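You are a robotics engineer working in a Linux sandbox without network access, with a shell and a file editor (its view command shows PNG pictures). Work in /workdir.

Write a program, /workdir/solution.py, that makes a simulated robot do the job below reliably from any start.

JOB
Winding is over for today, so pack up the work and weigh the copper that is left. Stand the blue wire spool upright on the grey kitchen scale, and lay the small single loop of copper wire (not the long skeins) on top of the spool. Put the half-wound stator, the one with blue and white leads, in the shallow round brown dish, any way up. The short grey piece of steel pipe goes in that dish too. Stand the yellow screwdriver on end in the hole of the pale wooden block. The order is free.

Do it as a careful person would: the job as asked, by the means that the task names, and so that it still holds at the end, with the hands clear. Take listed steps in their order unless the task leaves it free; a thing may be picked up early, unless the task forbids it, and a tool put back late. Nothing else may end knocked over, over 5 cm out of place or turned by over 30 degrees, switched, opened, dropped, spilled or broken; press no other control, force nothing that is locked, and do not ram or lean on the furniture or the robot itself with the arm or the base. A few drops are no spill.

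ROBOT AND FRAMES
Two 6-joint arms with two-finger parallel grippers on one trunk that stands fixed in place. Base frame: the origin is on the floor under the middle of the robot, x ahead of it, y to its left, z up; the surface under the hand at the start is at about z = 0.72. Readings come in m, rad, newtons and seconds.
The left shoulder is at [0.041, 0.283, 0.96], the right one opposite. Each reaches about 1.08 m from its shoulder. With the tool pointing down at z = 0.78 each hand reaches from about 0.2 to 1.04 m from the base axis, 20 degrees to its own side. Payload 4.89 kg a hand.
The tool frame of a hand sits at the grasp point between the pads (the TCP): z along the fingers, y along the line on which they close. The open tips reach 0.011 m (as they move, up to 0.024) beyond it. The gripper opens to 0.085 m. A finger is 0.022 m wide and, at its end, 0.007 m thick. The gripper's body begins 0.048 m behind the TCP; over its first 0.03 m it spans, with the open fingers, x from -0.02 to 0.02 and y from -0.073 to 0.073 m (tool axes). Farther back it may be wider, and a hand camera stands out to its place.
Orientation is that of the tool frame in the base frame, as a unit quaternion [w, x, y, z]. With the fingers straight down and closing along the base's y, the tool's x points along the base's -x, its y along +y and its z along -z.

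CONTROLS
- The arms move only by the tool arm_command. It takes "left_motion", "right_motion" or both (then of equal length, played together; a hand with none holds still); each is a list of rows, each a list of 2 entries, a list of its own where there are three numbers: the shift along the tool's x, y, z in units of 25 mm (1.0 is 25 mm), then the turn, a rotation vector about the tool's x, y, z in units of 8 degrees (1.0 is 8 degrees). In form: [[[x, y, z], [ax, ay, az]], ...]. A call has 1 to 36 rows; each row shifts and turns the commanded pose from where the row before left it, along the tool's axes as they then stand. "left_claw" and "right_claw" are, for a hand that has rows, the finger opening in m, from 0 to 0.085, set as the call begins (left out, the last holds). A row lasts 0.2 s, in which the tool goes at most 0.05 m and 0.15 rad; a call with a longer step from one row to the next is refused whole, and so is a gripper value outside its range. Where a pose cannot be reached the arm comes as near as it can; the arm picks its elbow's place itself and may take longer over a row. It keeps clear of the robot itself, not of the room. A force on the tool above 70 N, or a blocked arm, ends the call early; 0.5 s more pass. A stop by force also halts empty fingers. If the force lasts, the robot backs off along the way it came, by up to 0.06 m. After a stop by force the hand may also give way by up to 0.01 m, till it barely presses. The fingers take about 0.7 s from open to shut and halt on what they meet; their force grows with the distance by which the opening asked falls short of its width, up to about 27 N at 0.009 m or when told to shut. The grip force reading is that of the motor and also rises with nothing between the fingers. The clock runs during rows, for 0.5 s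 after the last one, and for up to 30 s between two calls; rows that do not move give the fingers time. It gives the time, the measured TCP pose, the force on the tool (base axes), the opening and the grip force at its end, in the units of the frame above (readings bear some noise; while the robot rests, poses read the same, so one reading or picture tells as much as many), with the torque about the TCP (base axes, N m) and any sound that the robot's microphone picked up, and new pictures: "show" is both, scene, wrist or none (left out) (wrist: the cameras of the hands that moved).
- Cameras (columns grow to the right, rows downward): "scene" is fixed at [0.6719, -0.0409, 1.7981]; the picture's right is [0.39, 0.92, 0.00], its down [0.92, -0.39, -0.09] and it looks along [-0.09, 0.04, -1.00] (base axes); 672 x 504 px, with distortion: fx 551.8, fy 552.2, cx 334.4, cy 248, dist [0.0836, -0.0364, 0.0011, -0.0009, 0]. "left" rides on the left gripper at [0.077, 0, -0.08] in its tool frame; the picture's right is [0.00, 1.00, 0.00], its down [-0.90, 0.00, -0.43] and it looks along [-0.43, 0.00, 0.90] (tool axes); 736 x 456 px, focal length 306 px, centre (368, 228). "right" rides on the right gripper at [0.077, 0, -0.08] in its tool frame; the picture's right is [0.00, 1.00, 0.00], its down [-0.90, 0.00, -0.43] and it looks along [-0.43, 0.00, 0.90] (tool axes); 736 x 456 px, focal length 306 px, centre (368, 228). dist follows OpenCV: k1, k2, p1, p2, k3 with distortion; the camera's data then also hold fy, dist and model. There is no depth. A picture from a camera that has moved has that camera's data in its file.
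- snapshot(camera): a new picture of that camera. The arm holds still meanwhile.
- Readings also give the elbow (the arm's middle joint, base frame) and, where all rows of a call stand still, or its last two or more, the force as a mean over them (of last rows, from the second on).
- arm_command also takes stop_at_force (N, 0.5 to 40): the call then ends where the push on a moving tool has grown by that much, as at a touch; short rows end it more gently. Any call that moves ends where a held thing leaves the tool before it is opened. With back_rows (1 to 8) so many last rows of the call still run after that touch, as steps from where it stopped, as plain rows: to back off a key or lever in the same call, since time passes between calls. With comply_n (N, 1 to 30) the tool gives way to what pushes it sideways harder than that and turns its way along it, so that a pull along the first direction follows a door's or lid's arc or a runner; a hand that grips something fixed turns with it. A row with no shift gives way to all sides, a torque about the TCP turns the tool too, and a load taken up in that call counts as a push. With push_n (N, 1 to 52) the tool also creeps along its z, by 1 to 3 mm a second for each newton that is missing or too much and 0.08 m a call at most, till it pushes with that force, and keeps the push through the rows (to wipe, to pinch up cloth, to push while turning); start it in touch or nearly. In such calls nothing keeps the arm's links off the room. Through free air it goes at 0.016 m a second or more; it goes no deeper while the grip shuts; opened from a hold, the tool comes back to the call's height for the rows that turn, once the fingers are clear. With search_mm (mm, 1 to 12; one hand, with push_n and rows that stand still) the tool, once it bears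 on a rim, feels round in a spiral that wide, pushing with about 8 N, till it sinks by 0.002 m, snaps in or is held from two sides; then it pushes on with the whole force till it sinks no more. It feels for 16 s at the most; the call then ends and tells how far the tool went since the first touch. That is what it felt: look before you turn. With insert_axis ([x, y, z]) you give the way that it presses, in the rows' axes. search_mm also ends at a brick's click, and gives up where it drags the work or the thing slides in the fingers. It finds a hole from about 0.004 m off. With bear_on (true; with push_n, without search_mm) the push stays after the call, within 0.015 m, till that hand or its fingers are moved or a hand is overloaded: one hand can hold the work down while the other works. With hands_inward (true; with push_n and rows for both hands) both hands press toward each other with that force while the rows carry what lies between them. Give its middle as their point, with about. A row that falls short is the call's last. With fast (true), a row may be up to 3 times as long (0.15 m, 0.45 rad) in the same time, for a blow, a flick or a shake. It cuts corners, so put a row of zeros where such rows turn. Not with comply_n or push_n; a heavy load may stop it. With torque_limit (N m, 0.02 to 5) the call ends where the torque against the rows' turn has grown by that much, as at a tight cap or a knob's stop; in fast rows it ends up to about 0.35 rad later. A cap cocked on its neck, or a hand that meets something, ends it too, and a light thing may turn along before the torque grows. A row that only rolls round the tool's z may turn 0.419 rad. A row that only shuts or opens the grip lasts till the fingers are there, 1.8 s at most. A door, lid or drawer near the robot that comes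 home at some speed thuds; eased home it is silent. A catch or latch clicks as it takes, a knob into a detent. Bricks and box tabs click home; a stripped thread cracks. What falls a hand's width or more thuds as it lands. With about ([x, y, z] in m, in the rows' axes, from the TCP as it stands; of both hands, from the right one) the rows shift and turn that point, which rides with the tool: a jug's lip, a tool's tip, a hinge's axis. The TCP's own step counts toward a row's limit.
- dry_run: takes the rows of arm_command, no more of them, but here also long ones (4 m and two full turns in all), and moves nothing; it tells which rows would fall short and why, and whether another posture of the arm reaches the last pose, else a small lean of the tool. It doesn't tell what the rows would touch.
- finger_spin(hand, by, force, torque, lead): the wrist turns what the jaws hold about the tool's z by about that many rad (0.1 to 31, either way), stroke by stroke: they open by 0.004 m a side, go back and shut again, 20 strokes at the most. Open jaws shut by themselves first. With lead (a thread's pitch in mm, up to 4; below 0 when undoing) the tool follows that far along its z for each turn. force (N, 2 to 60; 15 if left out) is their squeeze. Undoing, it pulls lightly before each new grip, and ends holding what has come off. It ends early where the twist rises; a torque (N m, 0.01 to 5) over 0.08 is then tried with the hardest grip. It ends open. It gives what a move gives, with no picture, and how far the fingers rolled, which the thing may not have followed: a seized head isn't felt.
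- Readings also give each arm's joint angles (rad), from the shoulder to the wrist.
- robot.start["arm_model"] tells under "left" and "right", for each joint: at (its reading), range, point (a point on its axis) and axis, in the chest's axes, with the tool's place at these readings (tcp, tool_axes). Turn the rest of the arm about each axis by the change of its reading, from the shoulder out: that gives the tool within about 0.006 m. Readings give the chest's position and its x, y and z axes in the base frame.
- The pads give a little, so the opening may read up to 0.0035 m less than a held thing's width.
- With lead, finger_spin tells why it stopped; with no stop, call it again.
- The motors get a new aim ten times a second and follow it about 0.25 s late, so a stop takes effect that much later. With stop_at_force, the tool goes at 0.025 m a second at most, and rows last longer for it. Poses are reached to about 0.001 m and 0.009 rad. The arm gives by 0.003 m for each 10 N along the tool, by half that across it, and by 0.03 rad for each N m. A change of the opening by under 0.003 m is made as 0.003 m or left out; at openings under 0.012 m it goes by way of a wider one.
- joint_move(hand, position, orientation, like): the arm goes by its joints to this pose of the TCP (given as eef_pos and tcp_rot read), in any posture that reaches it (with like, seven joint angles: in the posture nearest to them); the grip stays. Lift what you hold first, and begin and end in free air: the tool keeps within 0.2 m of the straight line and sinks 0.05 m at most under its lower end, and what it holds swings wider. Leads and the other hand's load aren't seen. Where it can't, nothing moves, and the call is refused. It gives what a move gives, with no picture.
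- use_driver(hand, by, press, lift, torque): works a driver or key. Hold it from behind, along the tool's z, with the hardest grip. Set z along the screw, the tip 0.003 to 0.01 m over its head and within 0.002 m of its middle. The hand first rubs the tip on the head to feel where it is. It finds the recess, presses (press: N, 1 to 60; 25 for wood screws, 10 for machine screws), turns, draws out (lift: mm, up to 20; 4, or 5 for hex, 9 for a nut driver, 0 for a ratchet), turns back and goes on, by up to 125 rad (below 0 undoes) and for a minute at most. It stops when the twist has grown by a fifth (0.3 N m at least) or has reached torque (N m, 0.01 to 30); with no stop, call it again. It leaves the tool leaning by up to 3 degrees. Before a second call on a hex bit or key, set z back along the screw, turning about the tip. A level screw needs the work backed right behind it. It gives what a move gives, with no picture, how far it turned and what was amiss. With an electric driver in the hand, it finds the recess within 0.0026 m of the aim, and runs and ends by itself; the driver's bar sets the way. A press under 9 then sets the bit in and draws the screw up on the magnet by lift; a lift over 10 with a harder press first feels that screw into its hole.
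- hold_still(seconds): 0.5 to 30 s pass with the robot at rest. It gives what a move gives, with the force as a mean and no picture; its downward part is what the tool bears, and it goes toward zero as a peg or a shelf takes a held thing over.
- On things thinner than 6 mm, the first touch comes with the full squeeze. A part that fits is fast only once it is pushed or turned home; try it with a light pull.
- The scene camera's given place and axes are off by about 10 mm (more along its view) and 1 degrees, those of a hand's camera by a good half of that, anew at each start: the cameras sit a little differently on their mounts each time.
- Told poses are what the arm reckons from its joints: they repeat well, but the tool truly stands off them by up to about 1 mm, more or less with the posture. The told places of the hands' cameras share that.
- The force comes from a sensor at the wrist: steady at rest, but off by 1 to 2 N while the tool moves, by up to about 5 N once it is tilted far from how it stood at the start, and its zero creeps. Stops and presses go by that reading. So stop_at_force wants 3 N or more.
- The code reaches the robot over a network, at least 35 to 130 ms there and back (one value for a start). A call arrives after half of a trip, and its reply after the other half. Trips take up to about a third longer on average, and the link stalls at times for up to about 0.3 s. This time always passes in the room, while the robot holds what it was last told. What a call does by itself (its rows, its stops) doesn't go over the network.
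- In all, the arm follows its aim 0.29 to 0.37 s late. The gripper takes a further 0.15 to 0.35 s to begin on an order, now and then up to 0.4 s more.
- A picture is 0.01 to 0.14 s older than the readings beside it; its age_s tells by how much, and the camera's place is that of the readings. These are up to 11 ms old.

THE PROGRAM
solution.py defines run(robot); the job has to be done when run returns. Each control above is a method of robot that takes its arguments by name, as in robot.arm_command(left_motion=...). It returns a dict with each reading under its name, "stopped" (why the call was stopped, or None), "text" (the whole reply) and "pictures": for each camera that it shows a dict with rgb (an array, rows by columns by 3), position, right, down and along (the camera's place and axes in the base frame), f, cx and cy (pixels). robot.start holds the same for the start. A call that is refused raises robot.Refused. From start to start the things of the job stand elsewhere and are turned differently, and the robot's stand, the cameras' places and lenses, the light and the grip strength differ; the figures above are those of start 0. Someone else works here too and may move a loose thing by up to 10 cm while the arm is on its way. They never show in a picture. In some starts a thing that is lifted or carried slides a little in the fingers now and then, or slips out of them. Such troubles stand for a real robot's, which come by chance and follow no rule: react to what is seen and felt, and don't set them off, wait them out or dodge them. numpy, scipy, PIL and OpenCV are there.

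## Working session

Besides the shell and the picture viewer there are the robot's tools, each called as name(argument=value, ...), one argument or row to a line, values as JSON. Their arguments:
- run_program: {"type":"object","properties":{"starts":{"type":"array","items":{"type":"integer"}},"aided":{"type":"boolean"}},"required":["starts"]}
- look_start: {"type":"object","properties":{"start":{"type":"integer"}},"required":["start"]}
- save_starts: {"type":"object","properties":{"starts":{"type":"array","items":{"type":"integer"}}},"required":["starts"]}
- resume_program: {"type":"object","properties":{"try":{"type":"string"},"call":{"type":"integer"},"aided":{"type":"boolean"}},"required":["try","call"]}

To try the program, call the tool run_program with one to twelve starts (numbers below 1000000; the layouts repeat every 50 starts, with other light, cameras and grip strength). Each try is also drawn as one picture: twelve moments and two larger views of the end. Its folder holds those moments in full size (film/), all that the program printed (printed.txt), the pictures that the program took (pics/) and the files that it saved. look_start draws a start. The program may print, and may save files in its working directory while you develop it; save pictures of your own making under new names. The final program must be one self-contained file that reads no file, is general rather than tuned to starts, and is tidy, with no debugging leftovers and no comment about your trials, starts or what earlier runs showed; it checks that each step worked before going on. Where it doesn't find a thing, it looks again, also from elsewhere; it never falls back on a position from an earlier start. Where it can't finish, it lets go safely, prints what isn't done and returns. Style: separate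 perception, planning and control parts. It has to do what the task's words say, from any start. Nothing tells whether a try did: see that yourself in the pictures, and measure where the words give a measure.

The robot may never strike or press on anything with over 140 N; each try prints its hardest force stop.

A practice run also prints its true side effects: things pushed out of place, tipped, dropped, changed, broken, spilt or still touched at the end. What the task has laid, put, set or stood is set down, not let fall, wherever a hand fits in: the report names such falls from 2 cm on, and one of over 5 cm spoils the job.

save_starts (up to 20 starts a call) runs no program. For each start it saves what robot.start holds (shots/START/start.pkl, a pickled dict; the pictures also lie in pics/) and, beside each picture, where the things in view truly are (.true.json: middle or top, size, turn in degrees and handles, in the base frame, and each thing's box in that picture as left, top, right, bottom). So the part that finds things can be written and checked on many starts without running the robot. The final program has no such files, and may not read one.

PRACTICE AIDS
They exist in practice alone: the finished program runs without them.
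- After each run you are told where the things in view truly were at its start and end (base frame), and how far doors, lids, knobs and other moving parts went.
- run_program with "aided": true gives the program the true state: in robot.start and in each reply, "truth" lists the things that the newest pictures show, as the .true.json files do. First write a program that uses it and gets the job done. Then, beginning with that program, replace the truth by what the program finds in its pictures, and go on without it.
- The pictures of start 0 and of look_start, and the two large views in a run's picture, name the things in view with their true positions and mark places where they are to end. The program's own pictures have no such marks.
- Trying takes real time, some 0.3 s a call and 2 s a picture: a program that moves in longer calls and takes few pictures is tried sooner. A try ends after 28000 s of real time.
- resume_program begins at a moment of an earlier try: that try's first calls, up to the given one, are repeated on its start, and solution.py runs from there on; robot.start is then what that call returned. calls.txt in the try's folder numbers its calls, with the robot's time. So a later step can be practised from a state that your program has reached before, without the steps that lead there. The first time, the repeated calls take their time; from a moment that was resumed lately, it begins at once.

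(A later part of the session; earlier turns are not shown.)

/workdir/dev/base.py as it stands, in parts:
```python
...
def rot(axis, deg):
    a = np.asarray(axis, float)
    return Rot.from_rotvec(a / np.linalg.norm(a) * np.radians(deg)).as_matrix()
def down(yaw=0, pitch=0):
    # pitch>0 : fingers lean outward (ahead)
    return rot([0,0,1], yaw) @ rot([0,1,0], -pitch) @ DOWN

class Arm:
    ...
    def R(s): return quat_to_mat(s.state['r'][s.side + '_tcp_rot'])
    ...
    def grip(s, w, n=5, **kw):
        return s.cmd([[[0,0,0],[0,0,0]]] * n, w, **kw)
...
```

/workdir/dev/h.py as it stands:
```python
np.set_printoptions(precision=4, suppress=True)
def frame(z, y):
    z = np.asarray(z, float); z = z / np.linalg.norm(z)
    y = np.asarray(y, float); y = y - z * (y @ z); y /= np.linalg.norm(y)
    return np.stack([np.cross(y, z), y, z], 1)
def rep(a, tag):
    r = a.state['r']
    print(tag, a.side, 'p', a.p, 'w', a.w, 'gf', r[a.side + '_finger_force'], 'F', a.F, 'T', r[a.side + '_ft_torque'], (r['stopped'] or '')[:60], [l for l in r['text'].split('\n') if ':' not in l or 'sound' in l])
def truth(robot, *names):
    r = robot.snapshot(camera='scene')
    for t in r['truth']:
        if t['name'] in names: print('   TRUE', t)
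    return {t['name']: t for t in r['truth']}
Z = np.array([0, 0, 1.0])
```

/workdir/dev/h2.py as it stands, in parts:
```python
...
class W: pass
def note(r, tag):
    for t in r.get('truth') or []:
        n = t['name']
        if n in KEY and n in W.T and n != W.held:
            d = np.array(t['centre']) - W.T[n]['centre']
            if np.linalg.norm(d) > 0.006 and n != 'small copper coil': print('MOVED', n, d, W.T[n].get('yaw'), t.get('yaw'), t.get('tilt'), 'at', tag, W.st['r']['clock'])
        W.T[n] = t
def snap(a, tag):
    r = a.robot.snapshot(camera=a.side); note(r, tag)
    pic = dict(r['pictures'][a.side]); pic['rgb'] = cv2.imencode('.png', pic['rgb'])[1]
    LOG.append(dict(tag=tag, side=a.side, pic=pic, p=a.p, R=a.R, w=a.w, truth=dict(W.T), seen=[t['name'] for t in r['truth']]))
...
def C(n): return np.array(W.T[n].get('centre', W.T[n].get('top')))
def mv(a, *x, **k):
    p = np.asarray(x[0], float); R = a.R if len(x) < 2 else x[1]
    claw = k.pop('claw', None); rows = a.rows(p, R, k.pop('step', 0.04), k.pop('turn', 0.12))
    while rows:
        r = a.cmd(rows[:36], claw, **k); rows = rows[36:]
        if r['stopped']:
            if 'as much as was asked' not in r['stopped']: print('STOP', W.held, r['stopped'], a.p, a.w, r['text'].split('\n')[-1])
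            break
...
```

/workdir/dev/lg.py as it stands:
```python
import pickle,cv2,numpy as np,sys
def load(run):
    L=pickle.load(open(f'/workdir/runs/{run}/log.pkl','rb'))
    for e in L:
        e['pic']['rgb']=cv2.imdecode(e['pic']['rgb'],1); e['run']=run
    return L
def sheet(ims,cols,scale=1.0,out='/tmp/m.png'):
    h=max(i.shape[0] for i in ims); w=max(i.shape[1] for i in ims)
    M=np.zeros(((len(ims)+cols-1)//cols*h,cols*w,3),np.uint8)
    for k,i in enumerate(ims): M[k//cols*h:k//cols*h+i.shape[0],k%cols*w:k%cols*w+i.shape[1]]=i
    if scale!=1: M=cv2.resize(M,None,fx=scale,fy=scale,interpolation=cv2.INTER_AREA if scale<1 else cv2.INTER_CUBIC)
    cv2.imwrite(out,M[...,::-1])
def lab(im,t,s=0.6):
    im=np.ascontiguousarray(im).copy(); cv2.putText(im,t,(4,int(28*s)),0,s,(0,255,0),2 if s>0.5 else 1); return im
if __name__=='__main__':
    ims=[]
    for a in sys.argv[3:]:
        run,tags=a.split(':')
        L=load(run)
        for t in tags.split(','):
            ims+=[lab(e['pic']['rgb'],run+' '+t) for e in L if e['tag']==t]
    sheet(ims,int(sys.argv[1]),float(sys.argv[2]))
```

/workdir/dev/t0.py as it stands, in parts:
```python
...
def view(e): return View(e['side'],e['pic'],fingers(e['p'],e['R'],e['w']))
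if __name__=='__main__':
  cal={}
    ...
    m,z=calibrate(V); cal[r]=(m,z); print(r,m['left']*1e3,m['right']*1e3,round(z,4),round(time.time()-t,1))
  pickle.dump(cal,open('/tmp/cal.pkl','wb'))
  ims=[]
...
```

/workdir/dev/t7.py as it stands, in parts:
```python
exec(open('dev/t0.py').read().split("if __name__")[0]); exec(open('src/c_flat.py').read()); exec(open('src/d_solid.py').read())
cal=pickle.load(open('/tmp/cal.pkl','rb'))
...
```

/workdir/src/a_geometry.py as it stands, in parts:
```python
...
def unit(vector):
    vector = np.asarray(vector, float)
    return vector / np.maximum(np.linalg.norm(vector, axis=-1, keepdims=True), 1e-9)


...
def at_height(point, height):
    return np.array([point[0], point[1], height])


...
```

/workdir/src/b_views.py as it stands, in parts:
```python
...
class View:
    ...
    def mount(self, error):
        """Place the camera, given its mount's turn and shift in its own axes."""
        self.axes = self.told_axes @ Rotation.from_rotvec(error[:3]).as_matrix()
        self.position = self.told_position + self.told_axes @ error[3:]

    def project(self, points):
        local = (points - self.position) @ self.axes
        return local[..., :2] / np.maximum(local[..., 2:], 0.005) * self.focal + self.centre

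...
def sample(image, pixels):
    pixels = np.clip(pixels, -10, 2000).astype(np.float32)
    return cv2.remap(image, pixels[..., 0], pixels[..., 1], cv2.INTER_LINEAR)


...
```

```bash
cd /workdir
cat > dev/e17.py <<'EOF'
def job(robot):
    st = {'r': robot.start}; W.st = st; W.T = {}; note(robot.start, 'start')
    Rr = Arm(robot, 'right', st); n = W.held = 'taped screwdriver'
    mv(Rr, [0.55, -0.45, 1.0]); note(robot.snapshot(camera='scene'), '')
    t = W.T[n]; c = C(n); a = rot(Z, t['yaw']) @ [1, 0, 0]; R = down(t['yaw'], 0); gp = c - a * 0.04
    mv(Rr, gp + Z * 0.09, R, claw=0.04); mv(Rr, gp + Z * 0.035); mv(Rr, np.r_[gp[:2], 0.747], step=0.004, stop_at_force=4); Rr.grip(0.0)
    tip = R.T @ (c + a * 0.097 - Z * 0.002 - Rr.p)
    mv(Rr, Rr.p + Z * 0.1, step=0.02)
    b = C('pale winding stand'); R2 = frame([-1, 0, 0], [0, 1, 0]); p2 = np.r_[b[:2], 0.79] - R2 @ tip
    mv(Rr, [0.6, -0.2, 0.97], R2); mv(Rr, p2)
    def T(tag):
        snap(Rr, tag); t = W.T[n]; print(tag, ((C(n) - b) * 1e3).round(), t['foot_top_z'], t['tilt'], 'F', (Rr.F - F0).round(2), 'block', ((C('pale winding stand') - b) * 1e3).round())
    def about(pt, deg):
        Q = rot([0, 1, 0], -deg); mv(Rr, pt + Q @ (Rr.p - pt), Q @ Rr.R, turn=0.03)
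    k = int(round((b[0] - 0.4) / 0.05)) * 3 + int(round((b[1] + 0.28) / 0.05)); ang = (3, 5, 7, 9)[k % 4]
    Rr.grip(None, 3); F0 = Rr.F; T('over ang %d' % ang)
    mv(Rr, p2 - Z * 0.055, step=0.004, stop_at_force=4); Rr.grip(None, 3); F0 = Rr.F
    for i in range(12):
        mv(Rr, Rr.p - [0.001, 0, 0], R2); Rr.grip(None, 3); print('%.2f' % (Rr.F - F0)[0], end=' ')
        if (Rr.F - F0)[0] > 0.4: break
    T('wall')
    about(np.array([b[0] - 0.008, b[1], 0.765]), ang); T('tilted')
    mv(Rr, Rr.p + Rr.R @ [-0.02, 0, 0], step=0.002, stop_at_force=3); Rr.grip(None, 3); T('down')
    Rr.grip(0.06, 6); T('open'); mv(Rr, Rr.p - Rr.R[:, 2] * 0.06, step=0.01); T('back')
    for i in range(2): st['r'] = robot.hold_still(seconds=30); T('wait')
EOF
cat dev/base.py dev/h.py dev/h2.py dev/e17.py > solution.py
```

```text
(no output)
```

run_program(
  starts=[0,1,4,5],
  aided=true,
)

```text
start 0: the program ran to its end; ended at 95 s after 29 calls; force stops 0; side effects: none; picture: runs/019_start0/film.png
truly, at the start (base frame, m): pipe drift middle [0.842, -0.119, 0.729], turned -9.0 degrees; ceiling fan cover middle [0.297, -0.033, 0.74], turned 2.0 degrees; blue wire spool middle [0.891, 0.254, 0.766], turned -86.0 degrees; kitchen scale pan top [0.43, 0.218, 0.738], turned 0.0 degrees; small copper coil middle [0.714, 0.066, 0.723]; half-wound stator middle [0.82, 0.032, 0.778], turned -91.0 degrees; taped screwdriver middle [0.706, -0.068, 0.729], turned 21.0 degrees; pale winding stand bore top [0.45, -0.23, 0.744], turned -90.0 degrees; pale winding stand middle [0.45, -0.23, 0.742], turned -90.0 degrees; kitchen scale tare button middle [0.485, 0.114, 0.739], slid to -0.0 (shut 0.0, open 0.002); pliers handle middle [0.756, -0.121, 0.73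], turned to -0.0 degrees (shut 0.0, open 32.0); pliers middle [0.775, -0.136, 0.73], turned 38.0 degrees; kitchen scale middle [0.43, 0.2, 0.729], turned 0.0 degrees; thin copper skein middle [0.835, -0.224, 0.728]; thick copper skein middle [0.834, -0.206, 0.724]; thick copper skein middle [0.852, -0.231, 0.725]
truly, at the end (base frame, m): pipe drift middle [0.842, -0.119, 0.729], turned -9.0 degrees; ceiling fan cover middle [0.297, -0.033, 0.74], turned 2.0 degrees; blue wire spool middle [0.891, 0.254, 0.766], turned -86.0 degrees; kitchen scale pan top [0.43, 0.218, 0.738], turned 0.0 degrees; small copper coil middle [0.714, 0.066, 0.723]; half-wound stator middle [0.82, 0.032, 0.778], turned -91.0 degrees; taped screwdriver middle [0.356, -0.237, 0.757], turned 12.0 degrees; pale winding stand bore top [0.45, -0.23, 0.744], turned -90.0 degrees; pale winding stand middle [0.45, -0.23, 0.742], turned -90.0 degrees; pliers handle middle [0.756, -0.121, 0.73], turned to -0.0 degrees (shut 0.0, open 32.0); pliers middle [0.775, -0.136, 0.73], turned 38.0 degrees; thin copper skein middle [0.835, -0.224, 0.728]; thick copper skein middle [0.834, -0.206, 0.724]; pin punch middle [0.842, -0.194, 0.725], turned -105.0 degrees; kitchen scale tare button middle [0.485, 0.114, 0.739], slid to -0.0 (shut 0.0, open 0.002); flowered oilcloth middle [0.761, -0.007, 0.72], its own corners [[0.549, 0.286, 0.72], [0.566, -0.307, 0.72], [0.978, -0.313, 0.72], [0.985, 0.294, 0.72]], 100% lying open
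truly, parts that move: kitchen scale tare button slides from 0 (shut) to 2 (open) mm: -0 at the start, -0 to -0 on the way, -0 at the end; pliers handle turns from 0 (shut) to 32 (open) degrees: -0 at the start, -0 to -0 on the way, -0 at the end
over ang 3 [  2.  -1. 144.] [0.789, 0.983] 92 F [0. 0. 0.] block [0. 0. 0.]
0.50 wall [ 2.  1. 91.] [0.735, 0.93] 92 F [0.5 0.  0.3] block [0. 0. 0.]
tilted [-2.  1. 91.] [0.736, 0.93] 89 F [ 0.3 -0.2 -0.8] block [0. 0. 0.]
down [-2.  0. 87.] [0.732, 0.926] 89 F [ 0.5 -0.8 -0.5] block [0. 0. 0.]
open [-94.  -7.  15.] [0.72, 0.794] 90 F [ 0.4 -0.8 -0.2] block [0. 0. 0.]
back [-94.  -7.  15.] [0.72, 0.794] 90 F [ 0.5 -0.6  0. ] block [0. 0. 0.]
wait [-94.  -7.  15.] [0.72, 0.794] 90 F [ 0.5 -0.4  0.1] block [0. 0. 0.]
wait [-94.  -7.  15.] [0.72, 0.794] 90 F [ 0.5 -0.6 -0.1] block [0. 0. 0.]

start 1: the program ran to its end; ended at 100 s after 31 calls; force stops 0; side effects: none; picture: runs/019_start1/film.png
truly, at the start (base frame, m): pipe drift middle [0.892, -0.069, 0.729], turned -9.0 degrees; ceiling fan cover middle [0.345, 0.012, 0.74], turned -90.0 degrees; blue wire spool middle [0.941, 0.304, 0.766], turned -86.0 degrees; kitchen scale pan top [0.48, 0.268, 0.738], turned 0.0 degrees; small copper coil middle [0.764, 0.116, 0.723]; half-wound stator middle [0.87, 0.082, 0.778], turned -91.0 degrees; taped screwdriver middle [0.756, -0.018, 0.729], turned 21.0 degrees; pale winding stand bore top [0.5, -0.18, 0.744], turned -90.0 degrees; kitchen scale middle [0.48, 0.25, 0.729], turned 0.0 degrees; pale winding stand middle [0.5, -0.18, 0.742], turned -90.0 degrees; kitchen scale tare button middle [0.535, 0.164, 0.739], slid to -0.0 (shut 0.0, open 0.002); pliers handle middle [0.806, -0.071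, 0.73], turned to -0.0 degrees (shut 0.0, open 32.0); pliers middle [0.825, -0.086, 0.73], turned 38.0 degrees; stator lead middle [0.887, 0.119, 0.808]; stator lead middle [0.877, 0.087, 0.825]; thin copper skein middle [0.885, -0.174, 0.728]
truly, at the end (base frame, m): pipe drift middle [0.892, -0.069, 0.729], turned -9.0 degrees; ceiling fan cover middle [0.345, 0.012, 0.74], turned -90.0 degrees; blue wire spool middle [0.941, 0.304, 0.766], turned -86.0 degrees; kitchen scale pan top [0.48, 0.268, 0.738], turned 0.0 degrees; small copper coil middle [0.764, 0.116, 0.723]; half-wound stator middle [0.87, 0.082, 0.778], turned -91.0 degrees; taped screwdriver middle [0.47, -0.16, 0.818], turned -34.0 degrees; pale winding stand bore top [0.5, -0.18, 0.744], turned -90.0 degrees; pale winding stand middle [0.5, -0.18, 0.742], turned -90.0 degrees; pliers handle middle [0.806, -0.071, 0.73], turned to -0.0 degrees (shut 0.0, open 32.0); kitchen scale middle [0.48, 0.25, 0.729], turned 0.0 degrees; pliers middle [0.825, -0.086, 0.73], turned 38.0 degrees; kitchen scale tare button middle [0.535, 0.164, 0.739], slid to -0.0 (shut 0.0, open 0.002); thin copper skein middle [0.885, -0.174, 0.728]; thick copper skein middle [0.884, -0.156, 0.724]; pin punch middle [0.892, -0.144, 0.725], turned -105.0 degrees
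truly, parts that move: kitchen scale tare button slides from 0 (shut) to 2 (open) mm: -0 at the start, -0 to -0 on the way, -0 at the end; pliers handle turns from 0 (shut) to 32 (open) degrees: -0 at the start, -0 to -0 on the way, -0 at the end; tape drawer slides from 0 (shut) to 320 (open) mm: 0 at the start, 0 to 0 on the way, 0 at the end; tool drawer slides from 0 (shut) to 320 (open) mm: 0 at the start, 0 to 0 on the way, 0 at the end
over ang 3 [  2.  -2. 146.] [0.79, 0.985] 92 F [0. 0. 0.] block [0. 0. 0.]
0.30 0.50 wall [ 0.  0. 91.] [0.735, 0.93] 92 F [ 0.5  0.4 -0.3] block [0. 0. 0.]
tilted [-4.  0. 92.] [0.736, 0.931] 89 F [ 0.8  0.2 -1. ] block [0. 0. 0.]
down [-4.  0. 87.] [0.732, 0.926] 89 F [0.4 0.7 0.7] block [0. 0. 0.]
open [-30.  20.  76.] [0.726, 0.91] 63 F [0.5 0.7 0.2] block [0. 0. 0.]
back [-30.  20.  76.] [0.726, 0.91] 63 F [-0.1  0.2 -0.2] block [0. 0. 0.]
wait [-30.  20.  76.] [0.726, 0.91] 63 F [ 0.1  0.2 -0.2] block [0. 0. 0.]
wait [-30.  20.  76.] [0.726, 0.91] 63 F [-0.1  0.1 -0.2] block [0. 0. 0.]

start 4: the program ran to its end; ended at 110 s after 41 calls; force stops 0; side effects: none; picture: runs/019_start4/film.png
truly, at the start (base frame, m): pipe drift middle [0.842, -0.069, 0.729], turned -9.0 degrees; ceiling fan cover middle [0.4, 0.03, 0.74], turned -90.0 degrees; blue wire spool middle [0.723, 0.298, 0.766], turned -42.0 degrees; kitchen scale pan top [0.43, 0.268, 0.738], turned 0.0 degrees; small copper coil middle [0.714, 0.116, 0.723]; half-wound stator middle [0.82, 0.082, 0.778], turned -91.0 degrees; taped screwdriver middle [0.706, -0.018, 0.729], turned 21.0 degrees; pale winding stand bore top [0.45, -0.18, 0.744], turned -90.0 degrees; pale winding stand middle [0.45, -0.18, 0.742], turned -90.0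 degrees; pliers handle middle [0.756, -0.071, 0.73], turned to -0.0 degrees (shut 0.0, open 32.0); pliers middle [0.775, -0.086, 0.73], turned 38.0 degrees; kitchen scale middle [0.43, 0.25, 0.729], turned 0.0 degrees; kitchen scale tare button middle [0.485, 0.164, 0.739], slid to -0.0 (shut 0.0, open 0.002); flowered oilcloth middle [0.761, 0.043, 0.72], its own corners [[0.549, 0.336, 0.72], [0.566, -0.257, 0.72], [0.978, -0.263, 0.72], [0.985, 0.344, 0.72]], 100% lying open; thin copper skein middle [0.835, -0.174, 0.728]; thick copper skein middle [0.834, -0.156, 0.724]
truly, at the end (base frame, m): pipe drift middle [0.842, -0.069, 0.729], turned -9.0 degrees; ceiling fan cover middle [0.4, 0.03, 0.74], turned -90.0 degrees; blue wire spool middle [0.723, 0.298, 0.766], turned -42.0 degrees; kitchen scale pan top [0.43, 0.268, 0.738], turned 0.0 degrees; small copper coil middle [0.714, 0.116, 0.723]; half-wound stator middle [0.82, 0.082, 0.778], turned -91.0 degrees; taped screwdriver middle [0.413, -0.177, 0.818], turned -5.0 degrees; pale winding stand bore top [0.45, -0.18, 0.744], turned -90.0 degrees; pale winding stand middle [0.45, -0.18, 0.742], turned -90.0 degrees; pliers handle middle [0.756, -0.071, 0.73], turned to -0.0 degrees (shut 0.0, open 32.0); pliers middle [0.775, -0.086, 0.73], turned 38.0 degrees; thin copper skein middle [0.835, -0.174, 0.728]; thick copper skein middle [0.834, -0.156, 0.724]; pin punch middle [0.842, -0.144, 0.725], turned -105.0 degrees; flowered oilcloth middle [0.761, 0.043, 0.72], its own corners [[0.549, 0.336, 0.72], [0.566, -0.257, 0.72], [0.978, -0.263, 0.72], [0.985, 0.344, 0.72]], 100% lying open; thick copper skein middle [0.852, -0.181, 0.725]
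truly, parts that move: pliers handle turns from 0 (shut) to 32 (open) degrees: -0 at the start, -0 to -0 on the way, -0 at the end; kitchen scale tare button slides from 0 (shut) to 2 (open) mm: -0 at the start, -0 to -0 on the way, -0 at the end
over ang 5 [  3.   0. 145.] [0.789, 0.984] 91 F [0. 0. 0.] block [0. 0. 0.]
0.10 0.20 0.20 0.00 -0.10 0.10 0.50 wall [-4. -1. 90.] [0.735, 0.929] 91 F [ 0.5  0.  -0.6] block [0. 0. 0.]
tilted [-10.   0.  90.] [0.734, 0.93] 87 F [ 0.3  0.  -0.1] block [0. 0. 0.]
down [-10.   0.  87.] [0.731, 0.927] 87 F [0.4 0.1 0.7] block [0. 0. 0.]
open [-37.   3.  76.] [0.726, 0.91] 63 F [0.3 0.  0.6] block [0. 0. 0.]
back [-37.   3.  76.] [0.726, 0.91] 63 F [0.2 0.1 0. ] block [0. 0. 0.]
wait [-37.   3.  76.] [0.726, 0.91] 63 F [0.2 0.3 0.1] block [0. 0. 0.]
wait [-37.   3.  76.] [0.726, 0.91] 63 F [0.3 0.3 0.1] block [0. 0. 0.]

start 5: the program ran to its end; ended at 102 s after 33 calls; force stops 0; side effects: none; picture: runs/019_start5/film.png
truly, at the start (base frame, m): pipe drift middle [0.892, -0.169, 0.729], turned -9.0 degrees; ceiling fan cover middle [0.411, -0.092, 0.74], turned 91.0 degrees; blue wire spool middle [0.757, 0.167, 0.766], turned 165.0 degrees; kitchen scale pan top [0.48, 0.168, 0.738], turned 0.0 degrees; small copper coil middle [0.764, 0.016, 0.723]; half-wound stator middle [0.87, -0.018, 0.778], turned -91.0 degrees; taped screwdriver middle [0.756, -0.118, 0.729], turned 21.0 degrees; pale winding stand bore top [0.5, -0.28, 0.744], turned -90.0 degrees; pale winding stand middle [0.5, -0.28, 0.742], turned -90.0 degrees; pliers handle middle [0.806, -0.171, 0.73], turned to -0.0 degrees (shut 0.0, open 32.0); kitchen scale tare button middle [0.535, 0.064, 0.739], slid to -0.0 (shut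 0.0, open 0.002); pliers middle [0.825, -0.186, 0.73], turned 38.0 degrees; kitchen scale middle [0.48, 0.15, 0.729], turned 0.0 degrees; stator lead middle [0.881, 0.014, 0.81]; stator lead middle [0.887, 0.019, 0.808]; stator lead middle [0.877, -0.013, 0.825]
truly, at the end (base frame, m): pipe drift middle [0.892, -0.169, 0.729], turned -9.0 degrees; ceiling fan cover middle [0.411, -0.092, 0.74], turned 91.0 degrees; blue wire spool middle [0.757, 0.167, 0.766], turned 165.0 degrees; kitchen scale pan top [0.48, 0.168, 0.738], turned 0.0 degrees; small copper coil middle [0.764, 0.016, 0.723]; half-wound stator middle [0.87, -0.018, 0.778], turned -91.0 degrees; taped screwdriver middle [0.389, -0.285, 0.753], turned -17.0 degrees; pale winding stand bore top [0.5, -0.28, 0.744], turned -90.0 degrees; pale winding stand middle [0.5, -0.28, 0.742], turned -90.0 degrees; pliers handle middle [0.806, -0.171, 0.73], turned to -0.0 degrees (shut 0.0, open 32.0); pliers middle [0.825, -0.186, 0.73], turned 38.0 degrees; kitchen scale tare button middle [0.535, 0.064, 0.739], slid to -0.0 (shut 0.0, open 0.002); kitchen scale middle [0.48, 0.15, 0.729], turned 0.0 degrees; stator lead middle [0.881, 0.014, 0.81]; stator lead middle [0.887, 0.019, 0.808]; stator lead middle [0.877, -0.013, 0.825]
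truly, parts that move: pliers handle turns from 0 (shut) to 32 (open) degrees: -0 at the start, -0 to -0 on the way, -0 at the end; kitchen scale tare button slides from 0 (shut) to 2 (open) mm: -0 at the start, -0 to -0 on the way, -0 at the end; stator bearing turns from 0 (shut) to 360 (open) degrees: 0 at the start, 0 to 0 on the way, 0 at the end; tape drawer slides from 0 (shut) to 320 (open) mm: 0 at the start, 0 to 0 on the way, 0 at the end
over ang 7 [  3.   0. 146.] [0.791, 0.986] 91 F [0. 0. 0.] block [0. 0. 0.]
0.10 0.00 0.50 wall [ 1.  0. 91.] [0.735, 0.93] 91 F [ 0.5  0.  -0.6] block [0. 0. 0.]
tilted [-8.  0. 91.] [0.735, 0.931] 86 F [0.1 0.2 0. ] block [0. 0. 0.]
down [-7.  0. 87.] [0.731, 0.927] 86 F [-0.3  0.2  0.4] block [0. 0. 0.]
open [-111.   -5.   11.] [0.715, 0.79] 147 F [-0.4  0.2  0.1] block [0. 0. 0.]
back [-111.   -5.   11.] [0.715, 0.79] 147 F [-0.1  0.   1.3] block [0. 0. 0.]
wait [-111.   -5.   11.] [0.715, 0.79] 147 F [-0.7  0.   0.8] block [0. 0. 0.]
wait [-111.   -5.   11.] [0.715, 0.79] 147 F [-0.5  0.   0.9] block [0. 0. 0.]
```

```bash
cd /workdir
python3 - <<'EOF'
s=open('dev/e17.py').read()
a=s.index("    k = int(round")
s=s[:a]+'''    k = int(round((b[0] - 0.4) / 0.05)) * 3 + int(round((b[1] + 0.28) / 0.05)); ang = {4: 2, 8: 4, 5: 6, 6: 25}[k]
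    Rr.grip(None, 3); F0 = Rr.F; T('over ang %d' % ang)
    mv(Rr, p2 - Z * 0.055 - np.r_[(C(n) - b)[:2], 0], step=0.004, stop_at_force=4); Rr.grip(None, 3); F0 = Rr.F; T('in')
    if ang < 20:
        mv(Rr, Rr.p - [0.010, 0, 0], R2, step=0.002); Rr.grip(None, 3); T('wall')
        about(np.array([C('pale winding stand')[0] - 0.008, b[1], 0.765]), ang)
    else:
        about(np.array([b[0], b[1], 0.748]), ang)
    T('tilted')
    mv(Rr, Rr.p + Rr.R @ [-0.02, 0, 0], step=0.002, stop_at_force=3); Rr.grip(None, 3); T('down')
    Rr.grip(Rr.w + 0.004, 6); T('eased'); Rr.grip(0.06, 6); mv(Rr, Rr.p - Rr.R[:, 2] * 0.06, step=0.01); T('back')
    st['r'] = robot.hold_still(seconds=30); T('wait')
'''
open('dev/e18.py','w').write(s)
EOF
cat dev/base.py dev/h.py dev/h2.py dev/e18.py > solution.py
```

```text
(no output)
```

run_program(
  starts=[0,1,4,5],
  aided=true,
)

```text
start 0: the program ran to its end; ended at 67 s after 29 calls; force stops 0; side effects: none; picture: runs/020_start0/film.png
truly, at the start (base frame, m): pipe drift middle [0.842, -0.119, 0.729], turned -9.0 degrees; ceiling fan cover middle [0.297, -0.033, 0.74], turned 2.0 degrees; blue wire spool middle [0.891, 0.254, 0.766], turned -86.0 degrees; kitchen scale pan top [0.43, 0.218, 0.738], turned 0.0 degrees; small copper coil middle [0.714, 0.066, 0.723]; half-wound stator middle [0.82, 0.032, 0.778], turned -91.0 degrees; taped screwdriver middle [0.706, -0.068, 0.729], turned 21.0 degrees; pale winding stand bore top [0.45, -0.23, 0.744], turned -90.0 degrees; pale winding stand middle [0.45, -0.23, 0.742], turned -90.0 degrees; kitchen scale tare button middle [0.485, 0.114, 0.739], slid to -0.0 (shut 0.0, open 0.002); pliers handle middle [0.756, -0.121, 0.73], turned to -0.0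 degrees (shut 0.0, open 32.0); pliers middle [0.775, -0.136, 0.73], turned 38.0 degrees; kitchen scale middle [0.43, 0.2, 0.729], turned 0.0 degrees; thin copper skein middle [0.835, -0.224, 0.728]; thick copper skein middle [0.834, -0.206, 0.724]; thick copper skein middle [0.852, -0.231, 0.725]
truly, at the end (base frame, m): pipe drift middle [0.842, -0.119, 0.729], turned -9.0 degrees; ceiling fan cover middle [0.297, -0.033, 0.74], turned 2.0 degrees; blue wire spool middle [0.891, 0.254, 0.766], turned -86.0 degrees; kitchen scale pan top [0.43, 0.218, 0.738], turned 0.0 degrees; small copper coil middle [0.714, 0.066, 0.723]; half-wound stator middle [0.82, 0.032, 0.778], turned -91.0 degrees; taped screwdriver middle [0.487, -0.321, 0.756], turned 126.0 degrees; pale winding stand bore top [0.447, -0.23, 0.744], turned -90.0 degrees; pale winding stand middle [0.447, -0.23, 0.742], turned -90.0 degrees; pliers handle middle [0.756, -0.121, 0.73], turned to -0.0 degrees (shut 0.0, open 32.0); pliers middle [0.775, -0.136, 0.73], turned 38.0 degrees; thin copper skein middle [0.835, -0.224, 0.728]; thick copper skein middle [0.834, -0.206, 0.724]; kitchen scale tare button middle [0.485, 0.114, 0.739], slid to -0.0 (shut 0.0, open 0.002); pin punch middle [0.842, -0.194, 0.725], turned -105.0 degrees; flowered oilcloth middle [0.761, -0.007, 0.72], its own corners [[0.549, 0.286, 0.72], [0.566, -0.307, 0.72], [0.978, -0.313, 0.72], [0.985, 0.294, 0.72]], 100% lying open
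truly, parts that move: kitchen scale tare button slides from 0 (shut) to 2 (open) mm: -0 at the start, -0 to -0 on the way, -0 at the end; pliers handle turns from 0 (shut) to 32 (open) degrees: -0 at the start, -0 to -0 on the way, -0 at the end
over ang 2 [  2.  -1. 145.] [0.79, 0.984] 91 F [0. 0. 0.] block [0. 0. 0.]
in [ 1.  1. 90.] [0.735, 0.93] 91 F [0. 0. 0.] block [0. 0. 0.]
wall [-9.  1. 90.] [0.735, 0.929] 91 F [ 2.  -0.7  0.3] block [-3.  0.  0.]
tilted [-12.   1.  90.] [0.735, 0.93] 89 F [ 1.7 -0.2 -1.4] block [-3.  0.  0.]
down [-12.   1.  87.] [0.732, 0.926] 90 F [ 1.  -1.  -0.3] block [-3.  0.  0.]
eased [-13.   0.  87.] [0.732, 0.926] 89 F [ 1.  -0.8 -0.3] block [-3.  0.  0.]
back [ 37. -91.  14.] [0.72, 0.793] 90 F [0.5 0.1 0.2] block [-3.  0.  0.]
wait [ 37. -91.  14.] [0.72, 0.793] 90 F [ 0.3  0.5 -0.1] block [-3.  0.  0.]

start 1: the program ran to its end; ended at 70 s after 29 calls; force stops 0; side effects: none; picture: runs/020_start1/film.png
truly, at the start (base frame, m): pipe drift middle [0.892, -0.069, 0.729], turned -9.0 degrees; ceiling fan cover middle [0.345, 0.012, 0.74], turned -90.0 degrees; blue wire spool middle [0.941, 0.304, 0.766], turned -86.0 degrees; kitchen scale pan top [0.48, 0.268, 0.738], turned 0.0 degrees; small copper coil middle [0.764, 0.116, 0.723]; half-wound stator middle [0.87, 0.082, 0.778], turned -91.0 degrees; taped screwdriver middle [0.756, -0.018, 0.729], turned 21.0 degrees; pale winding stand bore top [0.5, -0.18, 0.744], turned -90.0 degrees; kitchen scale middle [0.48, 0.25, 0.729], turned 0.0 degrees; pale winding stand middle [0.5, -0.18, 0.742], turned -90.0 degrees; kitchen scale tare button middle [0.535, 0.164, 0.739], slid to -0.0 (shut 0.0, open 0.002); pliers handle middle [0.806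, -0.071, 0.73], turned to -0.0 degrees (shut 0.0, open 32.0); pliers middle [0.825, -0.086, 0.73], turned 38.0 degrees; stator lead middle [0.887, 0.119, 0.808]; stator lead middle [0.877, 0.087, 0.825]; thin copper skein middle [0.885, -0.174, 0.728]
truly, at the end (base frame, m): pipe drift middle [0.892, -0.069, 0.729], turned -9.0 degrees; ceiling fan cover middle [0.345, 0.012, 0.74], turned -90.0 degrees; blue wire spool middle [0.941, 0.304, 0.766], turned -86.0 degrees; kitchen scale pan top [0.48, 0.268, 0.738], turned 0.0 degrees; small copper coil middle [0.764, 0.116, 0.723]; half-wound stator middle [0.87, 0.082, 0.778], turned -91.0 degrees; taped screwdriver middle [0.461, -0.178, 0.818], turned -5.0 degrees; pale winding stand bore top [0.498, -0.181, 0.744], turned -90.0 degrees; pale winding stand middle [0.498, -0.181, 0.742], turned -90.0 degrees; kitchen scale middle [0.48, 0.25, 0.729], turned 0.0 degrees; pliers handle middle [0.806, -0.071, 0.73], turned to -0.0 degrees (shut 0.0, open 32.0); kitchen scale tare button middle [0.535, 0.164, 0.739], slid to -0.0 (shut 0.0, open 0.002); pliers middle [0.825, -0.086, 0.73], turned 38.0 degrees; thin copper skein middle [0.885, -0.174, 0.728]; thick copper skein middle [0.884, -0.156, 0.724]; pin punch middle [0.892, -0.144, 0.725], turned -105.0 degrees
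truly, parts that move: kitchen scale tare button slides from 0 (shut) to 2 (open) mm: -0 at the start, -0 to -0 on the way, -0 at the end; pliers handle turns from 0 (shut) to 32 (open) degrees: -0 at the start, -0 to -0 on the way, -0 at the end; tape drawer slides from 0 (shut) to 320 (open) mm: 0 at the start, 0 to 0 on the way, 0 at the end; tool drawer slides from 0 (shut) to 320 (open) mm: 0 at the start, 0 to 0 on the way, 0 at the end
over ang 4 [  2.   0. 146.] [0.79, 0.985] 91 F [0. 0. 0.] block [0. 0. 0.]
in [ 1.  0. 91.] [0.736, 0.93] 91 F [0. 0. 0.] block [0. 0. 0.]
wall [-8.  0. 91.] [0.736, 0.93] 91 F [ 2.1  0.5 -0.6] block [-2. -1.  0.]
tilted [-13.   0.  91.] [0.736, 0.931] 88 F [ 1.5 -0.2 -1. ] block [-2. -1.  0.]
down [-13.   0.  87.] [0.731, 0.927] 88 F [0.7 0.2 0. ] block [-2. -1.  0.]
eased [-39.   2.  76.] [0.726, 0.91] 63 F [0.4 0.5 0.1] block [-2. -1.  0.]
back [-39.   2.  76.] [0.726, 0.91] 63 F [-0.1  0.2 -0.2] block [-2. -1.  0.]
wait [-39.   2.  76.] [0.726, 0.91] 63 F [0.3 0.1 0. ] block [-2. -1.  0.]

start 4: the program ran to its end; ended at 69 s after 29 calls; force stops 0; side effects: none; picture: runs/020_start4/film.png
truly, at the start (base frame, m): pipe drift middle [0.842, -0.069, 0.729], turned -9.0 degrees; ceiling fan cover middle [0.4, 0.03, 0.74], turned -90.0 degrees; blue wire spool middle [0.723, 0.298, 0.766], turned -42.0 degrees; kitchen scale pan top [0.43, 0.268, 0.738], turned 0.0 degrees; small copper coil middle [0.714, 0.116, 0.723]; half-wound stator middle [0.82, 0.082, 0.778], turned -91.0 degrees; taped screwdriver middle [0.706, -0.018, 0.729], turned 21.0 degrees; pale winding stand bore top [0.45, -0.18, 0.744], turned -90.0 degrees; pale winding stand middle [0.45, -0.18, 0.742], turned -90.0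 degrees; pliers handle middle [0.756, -0.071, 0.73], turned to -0.0 degrees (shut 0.0, open 32.0); pliers middle [0.775, -0.086, 0.73], turned 38.0 degrees; kitchen scale middle [0.43, 0.25, 0.729], turned 0.0 degrees; kitchen scale tare button middle [0.485, 0.164, 0.739], slid to -0.0 (shut 0.0, open 0.002); flowered oilcloth middle [0.761, 0.043, 0.72], its own corners [[0.549, 0.336, 0.72], [0.566, -0.257, 0.72], [0.978, -0.263, 0.72], [0.985, 0.344, 0.72]], 100% lying open; thin copper skein middle [0.835, -0.174, 0.728]; thick copper skein middle [0.834, -0.156, 0.724]
truly, at the end (base frame, m): pipe drift middle [0.842, -0.069, 0.729], turned -9.0 degrees; ceiling fan cover middle [0.4, 0.03, 0.74], turned -90.0 degrees; blue wire spool middle [0.723, 0.298, 0.766], turned -42.0 degrees; kitchen scale pan top [0.43, 0.268, 0.738], turned 0.0 degrees; small copper coil middle [0.714, 0.116, 0.723]; half-wound stator middle [0.82, 0.082, 0.778], turned -91.0 degrees; taped screwdriver middle [0.403, -0.177, 0.819], turned -5.0 degrees; pale winding stand bore top [0.447, -0.18, 0.744], turned -90.0 degrees; pale winding stand middle [0.447, -0.18, 0.742], turned -90.0 degrees; pliers handle middle [0.756, -0.071, 0.73], turned to -0.0 degrees (shut 0.0, open 32.0); pliers middle [0.775, -0.086, 0.73], turned 38.0 degrees; thin copper skein middle [0.835, -0.174, 0.728]; thick copper skein middle [0.834, -0.156, 0.724]; kitchen scale tare button middle [0.485, 0.164, 0.739], slid to -0.0 (shut 0.0, open 0.002); pin punch middle [0.842, -0.144, 0.725], turned -105.0 degrees; flowered oilcloth middle [0.761, 0.043, 0.72], its own corners [[0.549, 0.336, 0.72], [0.566, -0.257, 0.72], [0.978, -0.263, 0.72], [0.985, 0.344, 0.72]], 100% lying open
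truly, parts that move: pliers handle turns from 0 (shut) to 32 (open) degrees: -0 at the start, -0 to -0 on the way, -0 at the end; kitchen scale tare button slides from 0 (shut) to 2 (open) mm: -0 at the start, -0 to -0 on the way, -0 at the end
over ang 6 [  3.   0. 144.] [0.789, 0.983] 91 F [0. 0. 0.] block [0. 0. 0.]
in [ 1.  1. 91.] [0.736, 0.93] 91 F [0. 0. 0.] block [0. 0. 0.]
wall [-9.  1. 91.] [0.736, 0.93] 91 F [2.5 0.6 0.2] block [-3.  0.  0.]
tilted [-17.   0.  90.] [0.735, 0.93] 86 F [ 0.4  0.  -0.5] block [-3.  0.  0.]
down [-17.   0.  87.] [0.731, 0.927] 86 F [0.2 0.3 0. ] block [-3.  0.  0.]
eased [-47.   3.  77.] [0.731, 0.908] 59 F [0.6 0.2 0.7] block [-3.  0.  0.]
back [-47.   3.  77.] [0.731, 0.908] 59 F [ 0.2 -0.1  0.4] block [-3.  0.  0.]
wait [-47.   3.  77.] [0.731, 0.908] 59 F [-0.2  0.   0.4] block [-3.  0.  0.]

start 5: the program ran to its end; ended at 68 s after 26 calls; force stops 0; side effects: none; picture: runs/020_start5/film.png
truly, at the start (base frame, m): pipe drift middle [0.892, -0.169, 0.729], turned -9.0 degrees; ceiling fan cover middle [0.411, -0.092, 0.74], turned 91.0 degrees; blue wire spool middle [0.757, 0.167, 0.766], turned 165.0 degrees; kitchen scale pan top [0.48, 0.168, 0.738], turned 0.0 degrees; small copper coil middle [0.764, 0.016, 0.723]; half-wound stator middle [0.87, -0.018, 0.778], turned -91.0 degrees; taped screwdriver middle [0.756, -0.118, 0.729], turned 21.0 degrees; pale winding stand bore top [0.5, -0.28, 0.744], turned -90.0 degrees; pale winding stand middle [0.5, -0.28, 0.742], turned -90.0 degrees; pliers handle middle [0.806, -0.171, 0.73], turned to -0.0 degrees (shut 0.0, open 32.0); kitchen scale tare button middle [0.535, 0.064, 0.739], slid to -0.0 (shut 0.0, open 0.002); pliers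 middle [0.825, -0.186, 0.73], turned 38.0 degrees; kitchen scale middle [0.48, 0.15, 0.729], turned 0.0 degrees; stator lead middle [0.881, 0.014, 0.81]; stator lead middle [0.887, 0.019, 0.808]; stator lead middle [0.877, -0.013, 0.825]
truly, at the end (base frame, m): pipe drift middle [0.892, -0.169, 0.729], turned -9.0 degrees; ceiling fan cover middle [0.411, -0.092, 0.74], turned 91.0 degrees; blue wire spool middle [0.757, 0.167, 0.766], turned 165.0 degrees; kitchen scale pan top [0.48, 0.168, 0.738], turned 0.0 degrees; small copper coil middle [0.764, 0.016, 0.723]; half-wound stator middle [0.87, -0.018, 0.778], turned -91.0 degrees; taped screwdriver middle [0.463, -0.282, 0.818], turned 3.0 degrees; pale winding stand bore top [0.5, -0.28, 0.744], turned -90.0 degrees; pale winding stand middle [0.5, -0.28, 0.742], turned -90.0 degrees; kitchen scale tare button middle [0.535, 0.064, 0.739], slid to -0.0 (shut 0.0, open 0.002); kitchen scale middle [0.48, 0.15, 0.729], turned 0.0 degrees; stator lead middle [0.881, 0.014, 0.81]; stator lead middle [0.887, 0.019, 0.808]; stator lead middle [0.877, -0.013, 0.825]; pliers handle middle [0.806, -0.171, 0.73], turned to -0.0 degrees (shut 0.0, open 32.0); pliers middle [0.825, -0.186, 0.73], turned 38.0 degrees
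truly, parts that move: pliers handle turns from 0 (shut) to 32 (open) degrees: -0 at the start, -0 to -0 on the way, -0 at the end; kitchen scale tare button slides from 0 (shut) to 2 (open) mm: -0 at the start, -0 to -0 on the way, -0 at the end; stator bearing turns from 0 (shut) to 360 (open) degrees: 0 at the start, 0 to 0 on the way, 0 at the end; tape drawer slides from 0 (shut) to 320 (open) mm: 0 at the start, 0 to 0 on the way, 0 at the end; tool drawer slides from 0 (shut) to 320 (open) mm: 0 at the start, 0 to 0 on the way, 0 at the end
over ang 25 [  2.   1. 145.] [0.789, 0.984] 91 F [0. 0. 0.] block [0. 0. 0.]
in [ 1. -1. 90.] [0.735, 0.929] 91 F [0. 0. 0.] block [0. 0. 0.]
tilted [-34.  -1.  83.] [0.73, 0.92] 70 F [-0.2  0.2  1.1] block [0. 0. 0.]
down [-33.  -1.  79.] [0.727, 0.916] 70 F [-0.9  1.   1. ] block [0. 0. 0.]
eased [-37.  -1.  76.] [0.726, 0.909] 63 F [-0.9  0.8  1. ] block [0. 0. 0.]
back [-37.  -2.  76.] [0.726, 0.909] 62 F [-1.2  0.9  1.1] block [0. 0. 0.]
wait [-37.  -2.  76.] [0.726, 0.909] 62 F [-1.1  0.8  1.1] block [0. 0. 0.]
```

```bash
cd /workdir
cat > dev/t8.py <<'EOF'
exec(open('dev/t0.py').read().split("if __name__")[0]); exec(open('src/c_flat.py').read()); exec(open('src/d_solid.py').read())
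cal=pickle.load(open('/tmp/cal.pkl','rb'))
ims=[]
for r in list(cal)[:3]:
    L=load(r); m,z=cal[r]
    for tag in ('sd_obs','sd_done'):
        e=[e for e in L if e['tag']==tag][0]; v=view(e); v.mount(m[v.side]); c=np.array(e['truth']['taped screwdriver']['centre']); b=np.array(e['truth']['pale winding stand']['centre'])
        ax=np.array([-.025,0,-1.]) if tag=='sd_obs' else unit(at_height(b,.748)-c)
        side=unit(np.cross(ax,c-v.position))
        G=c+np.arange(-110,111,.25)[None,:,None]/1e3*ax+np.arange(-18,18,.25)[:,None,None]/1e3*side
        im=sample(v.rgb,v.project(G)).copy()
        for k in range(-110,111,10): cv2.line(im,((k+110)*4,0),((k+110)*4,6),(0,255,0)); cv2.putText(im,str(k),((k+110)*4,16),0,.3,(0,255,0))
        for k in (-10,0,10): im[(k+18)*4,::8]=(0,255,0)
        ims.append(im)
sheet(ims,2,1)
EOF
python3 dev/t8.py
```

```text
(no output)
```

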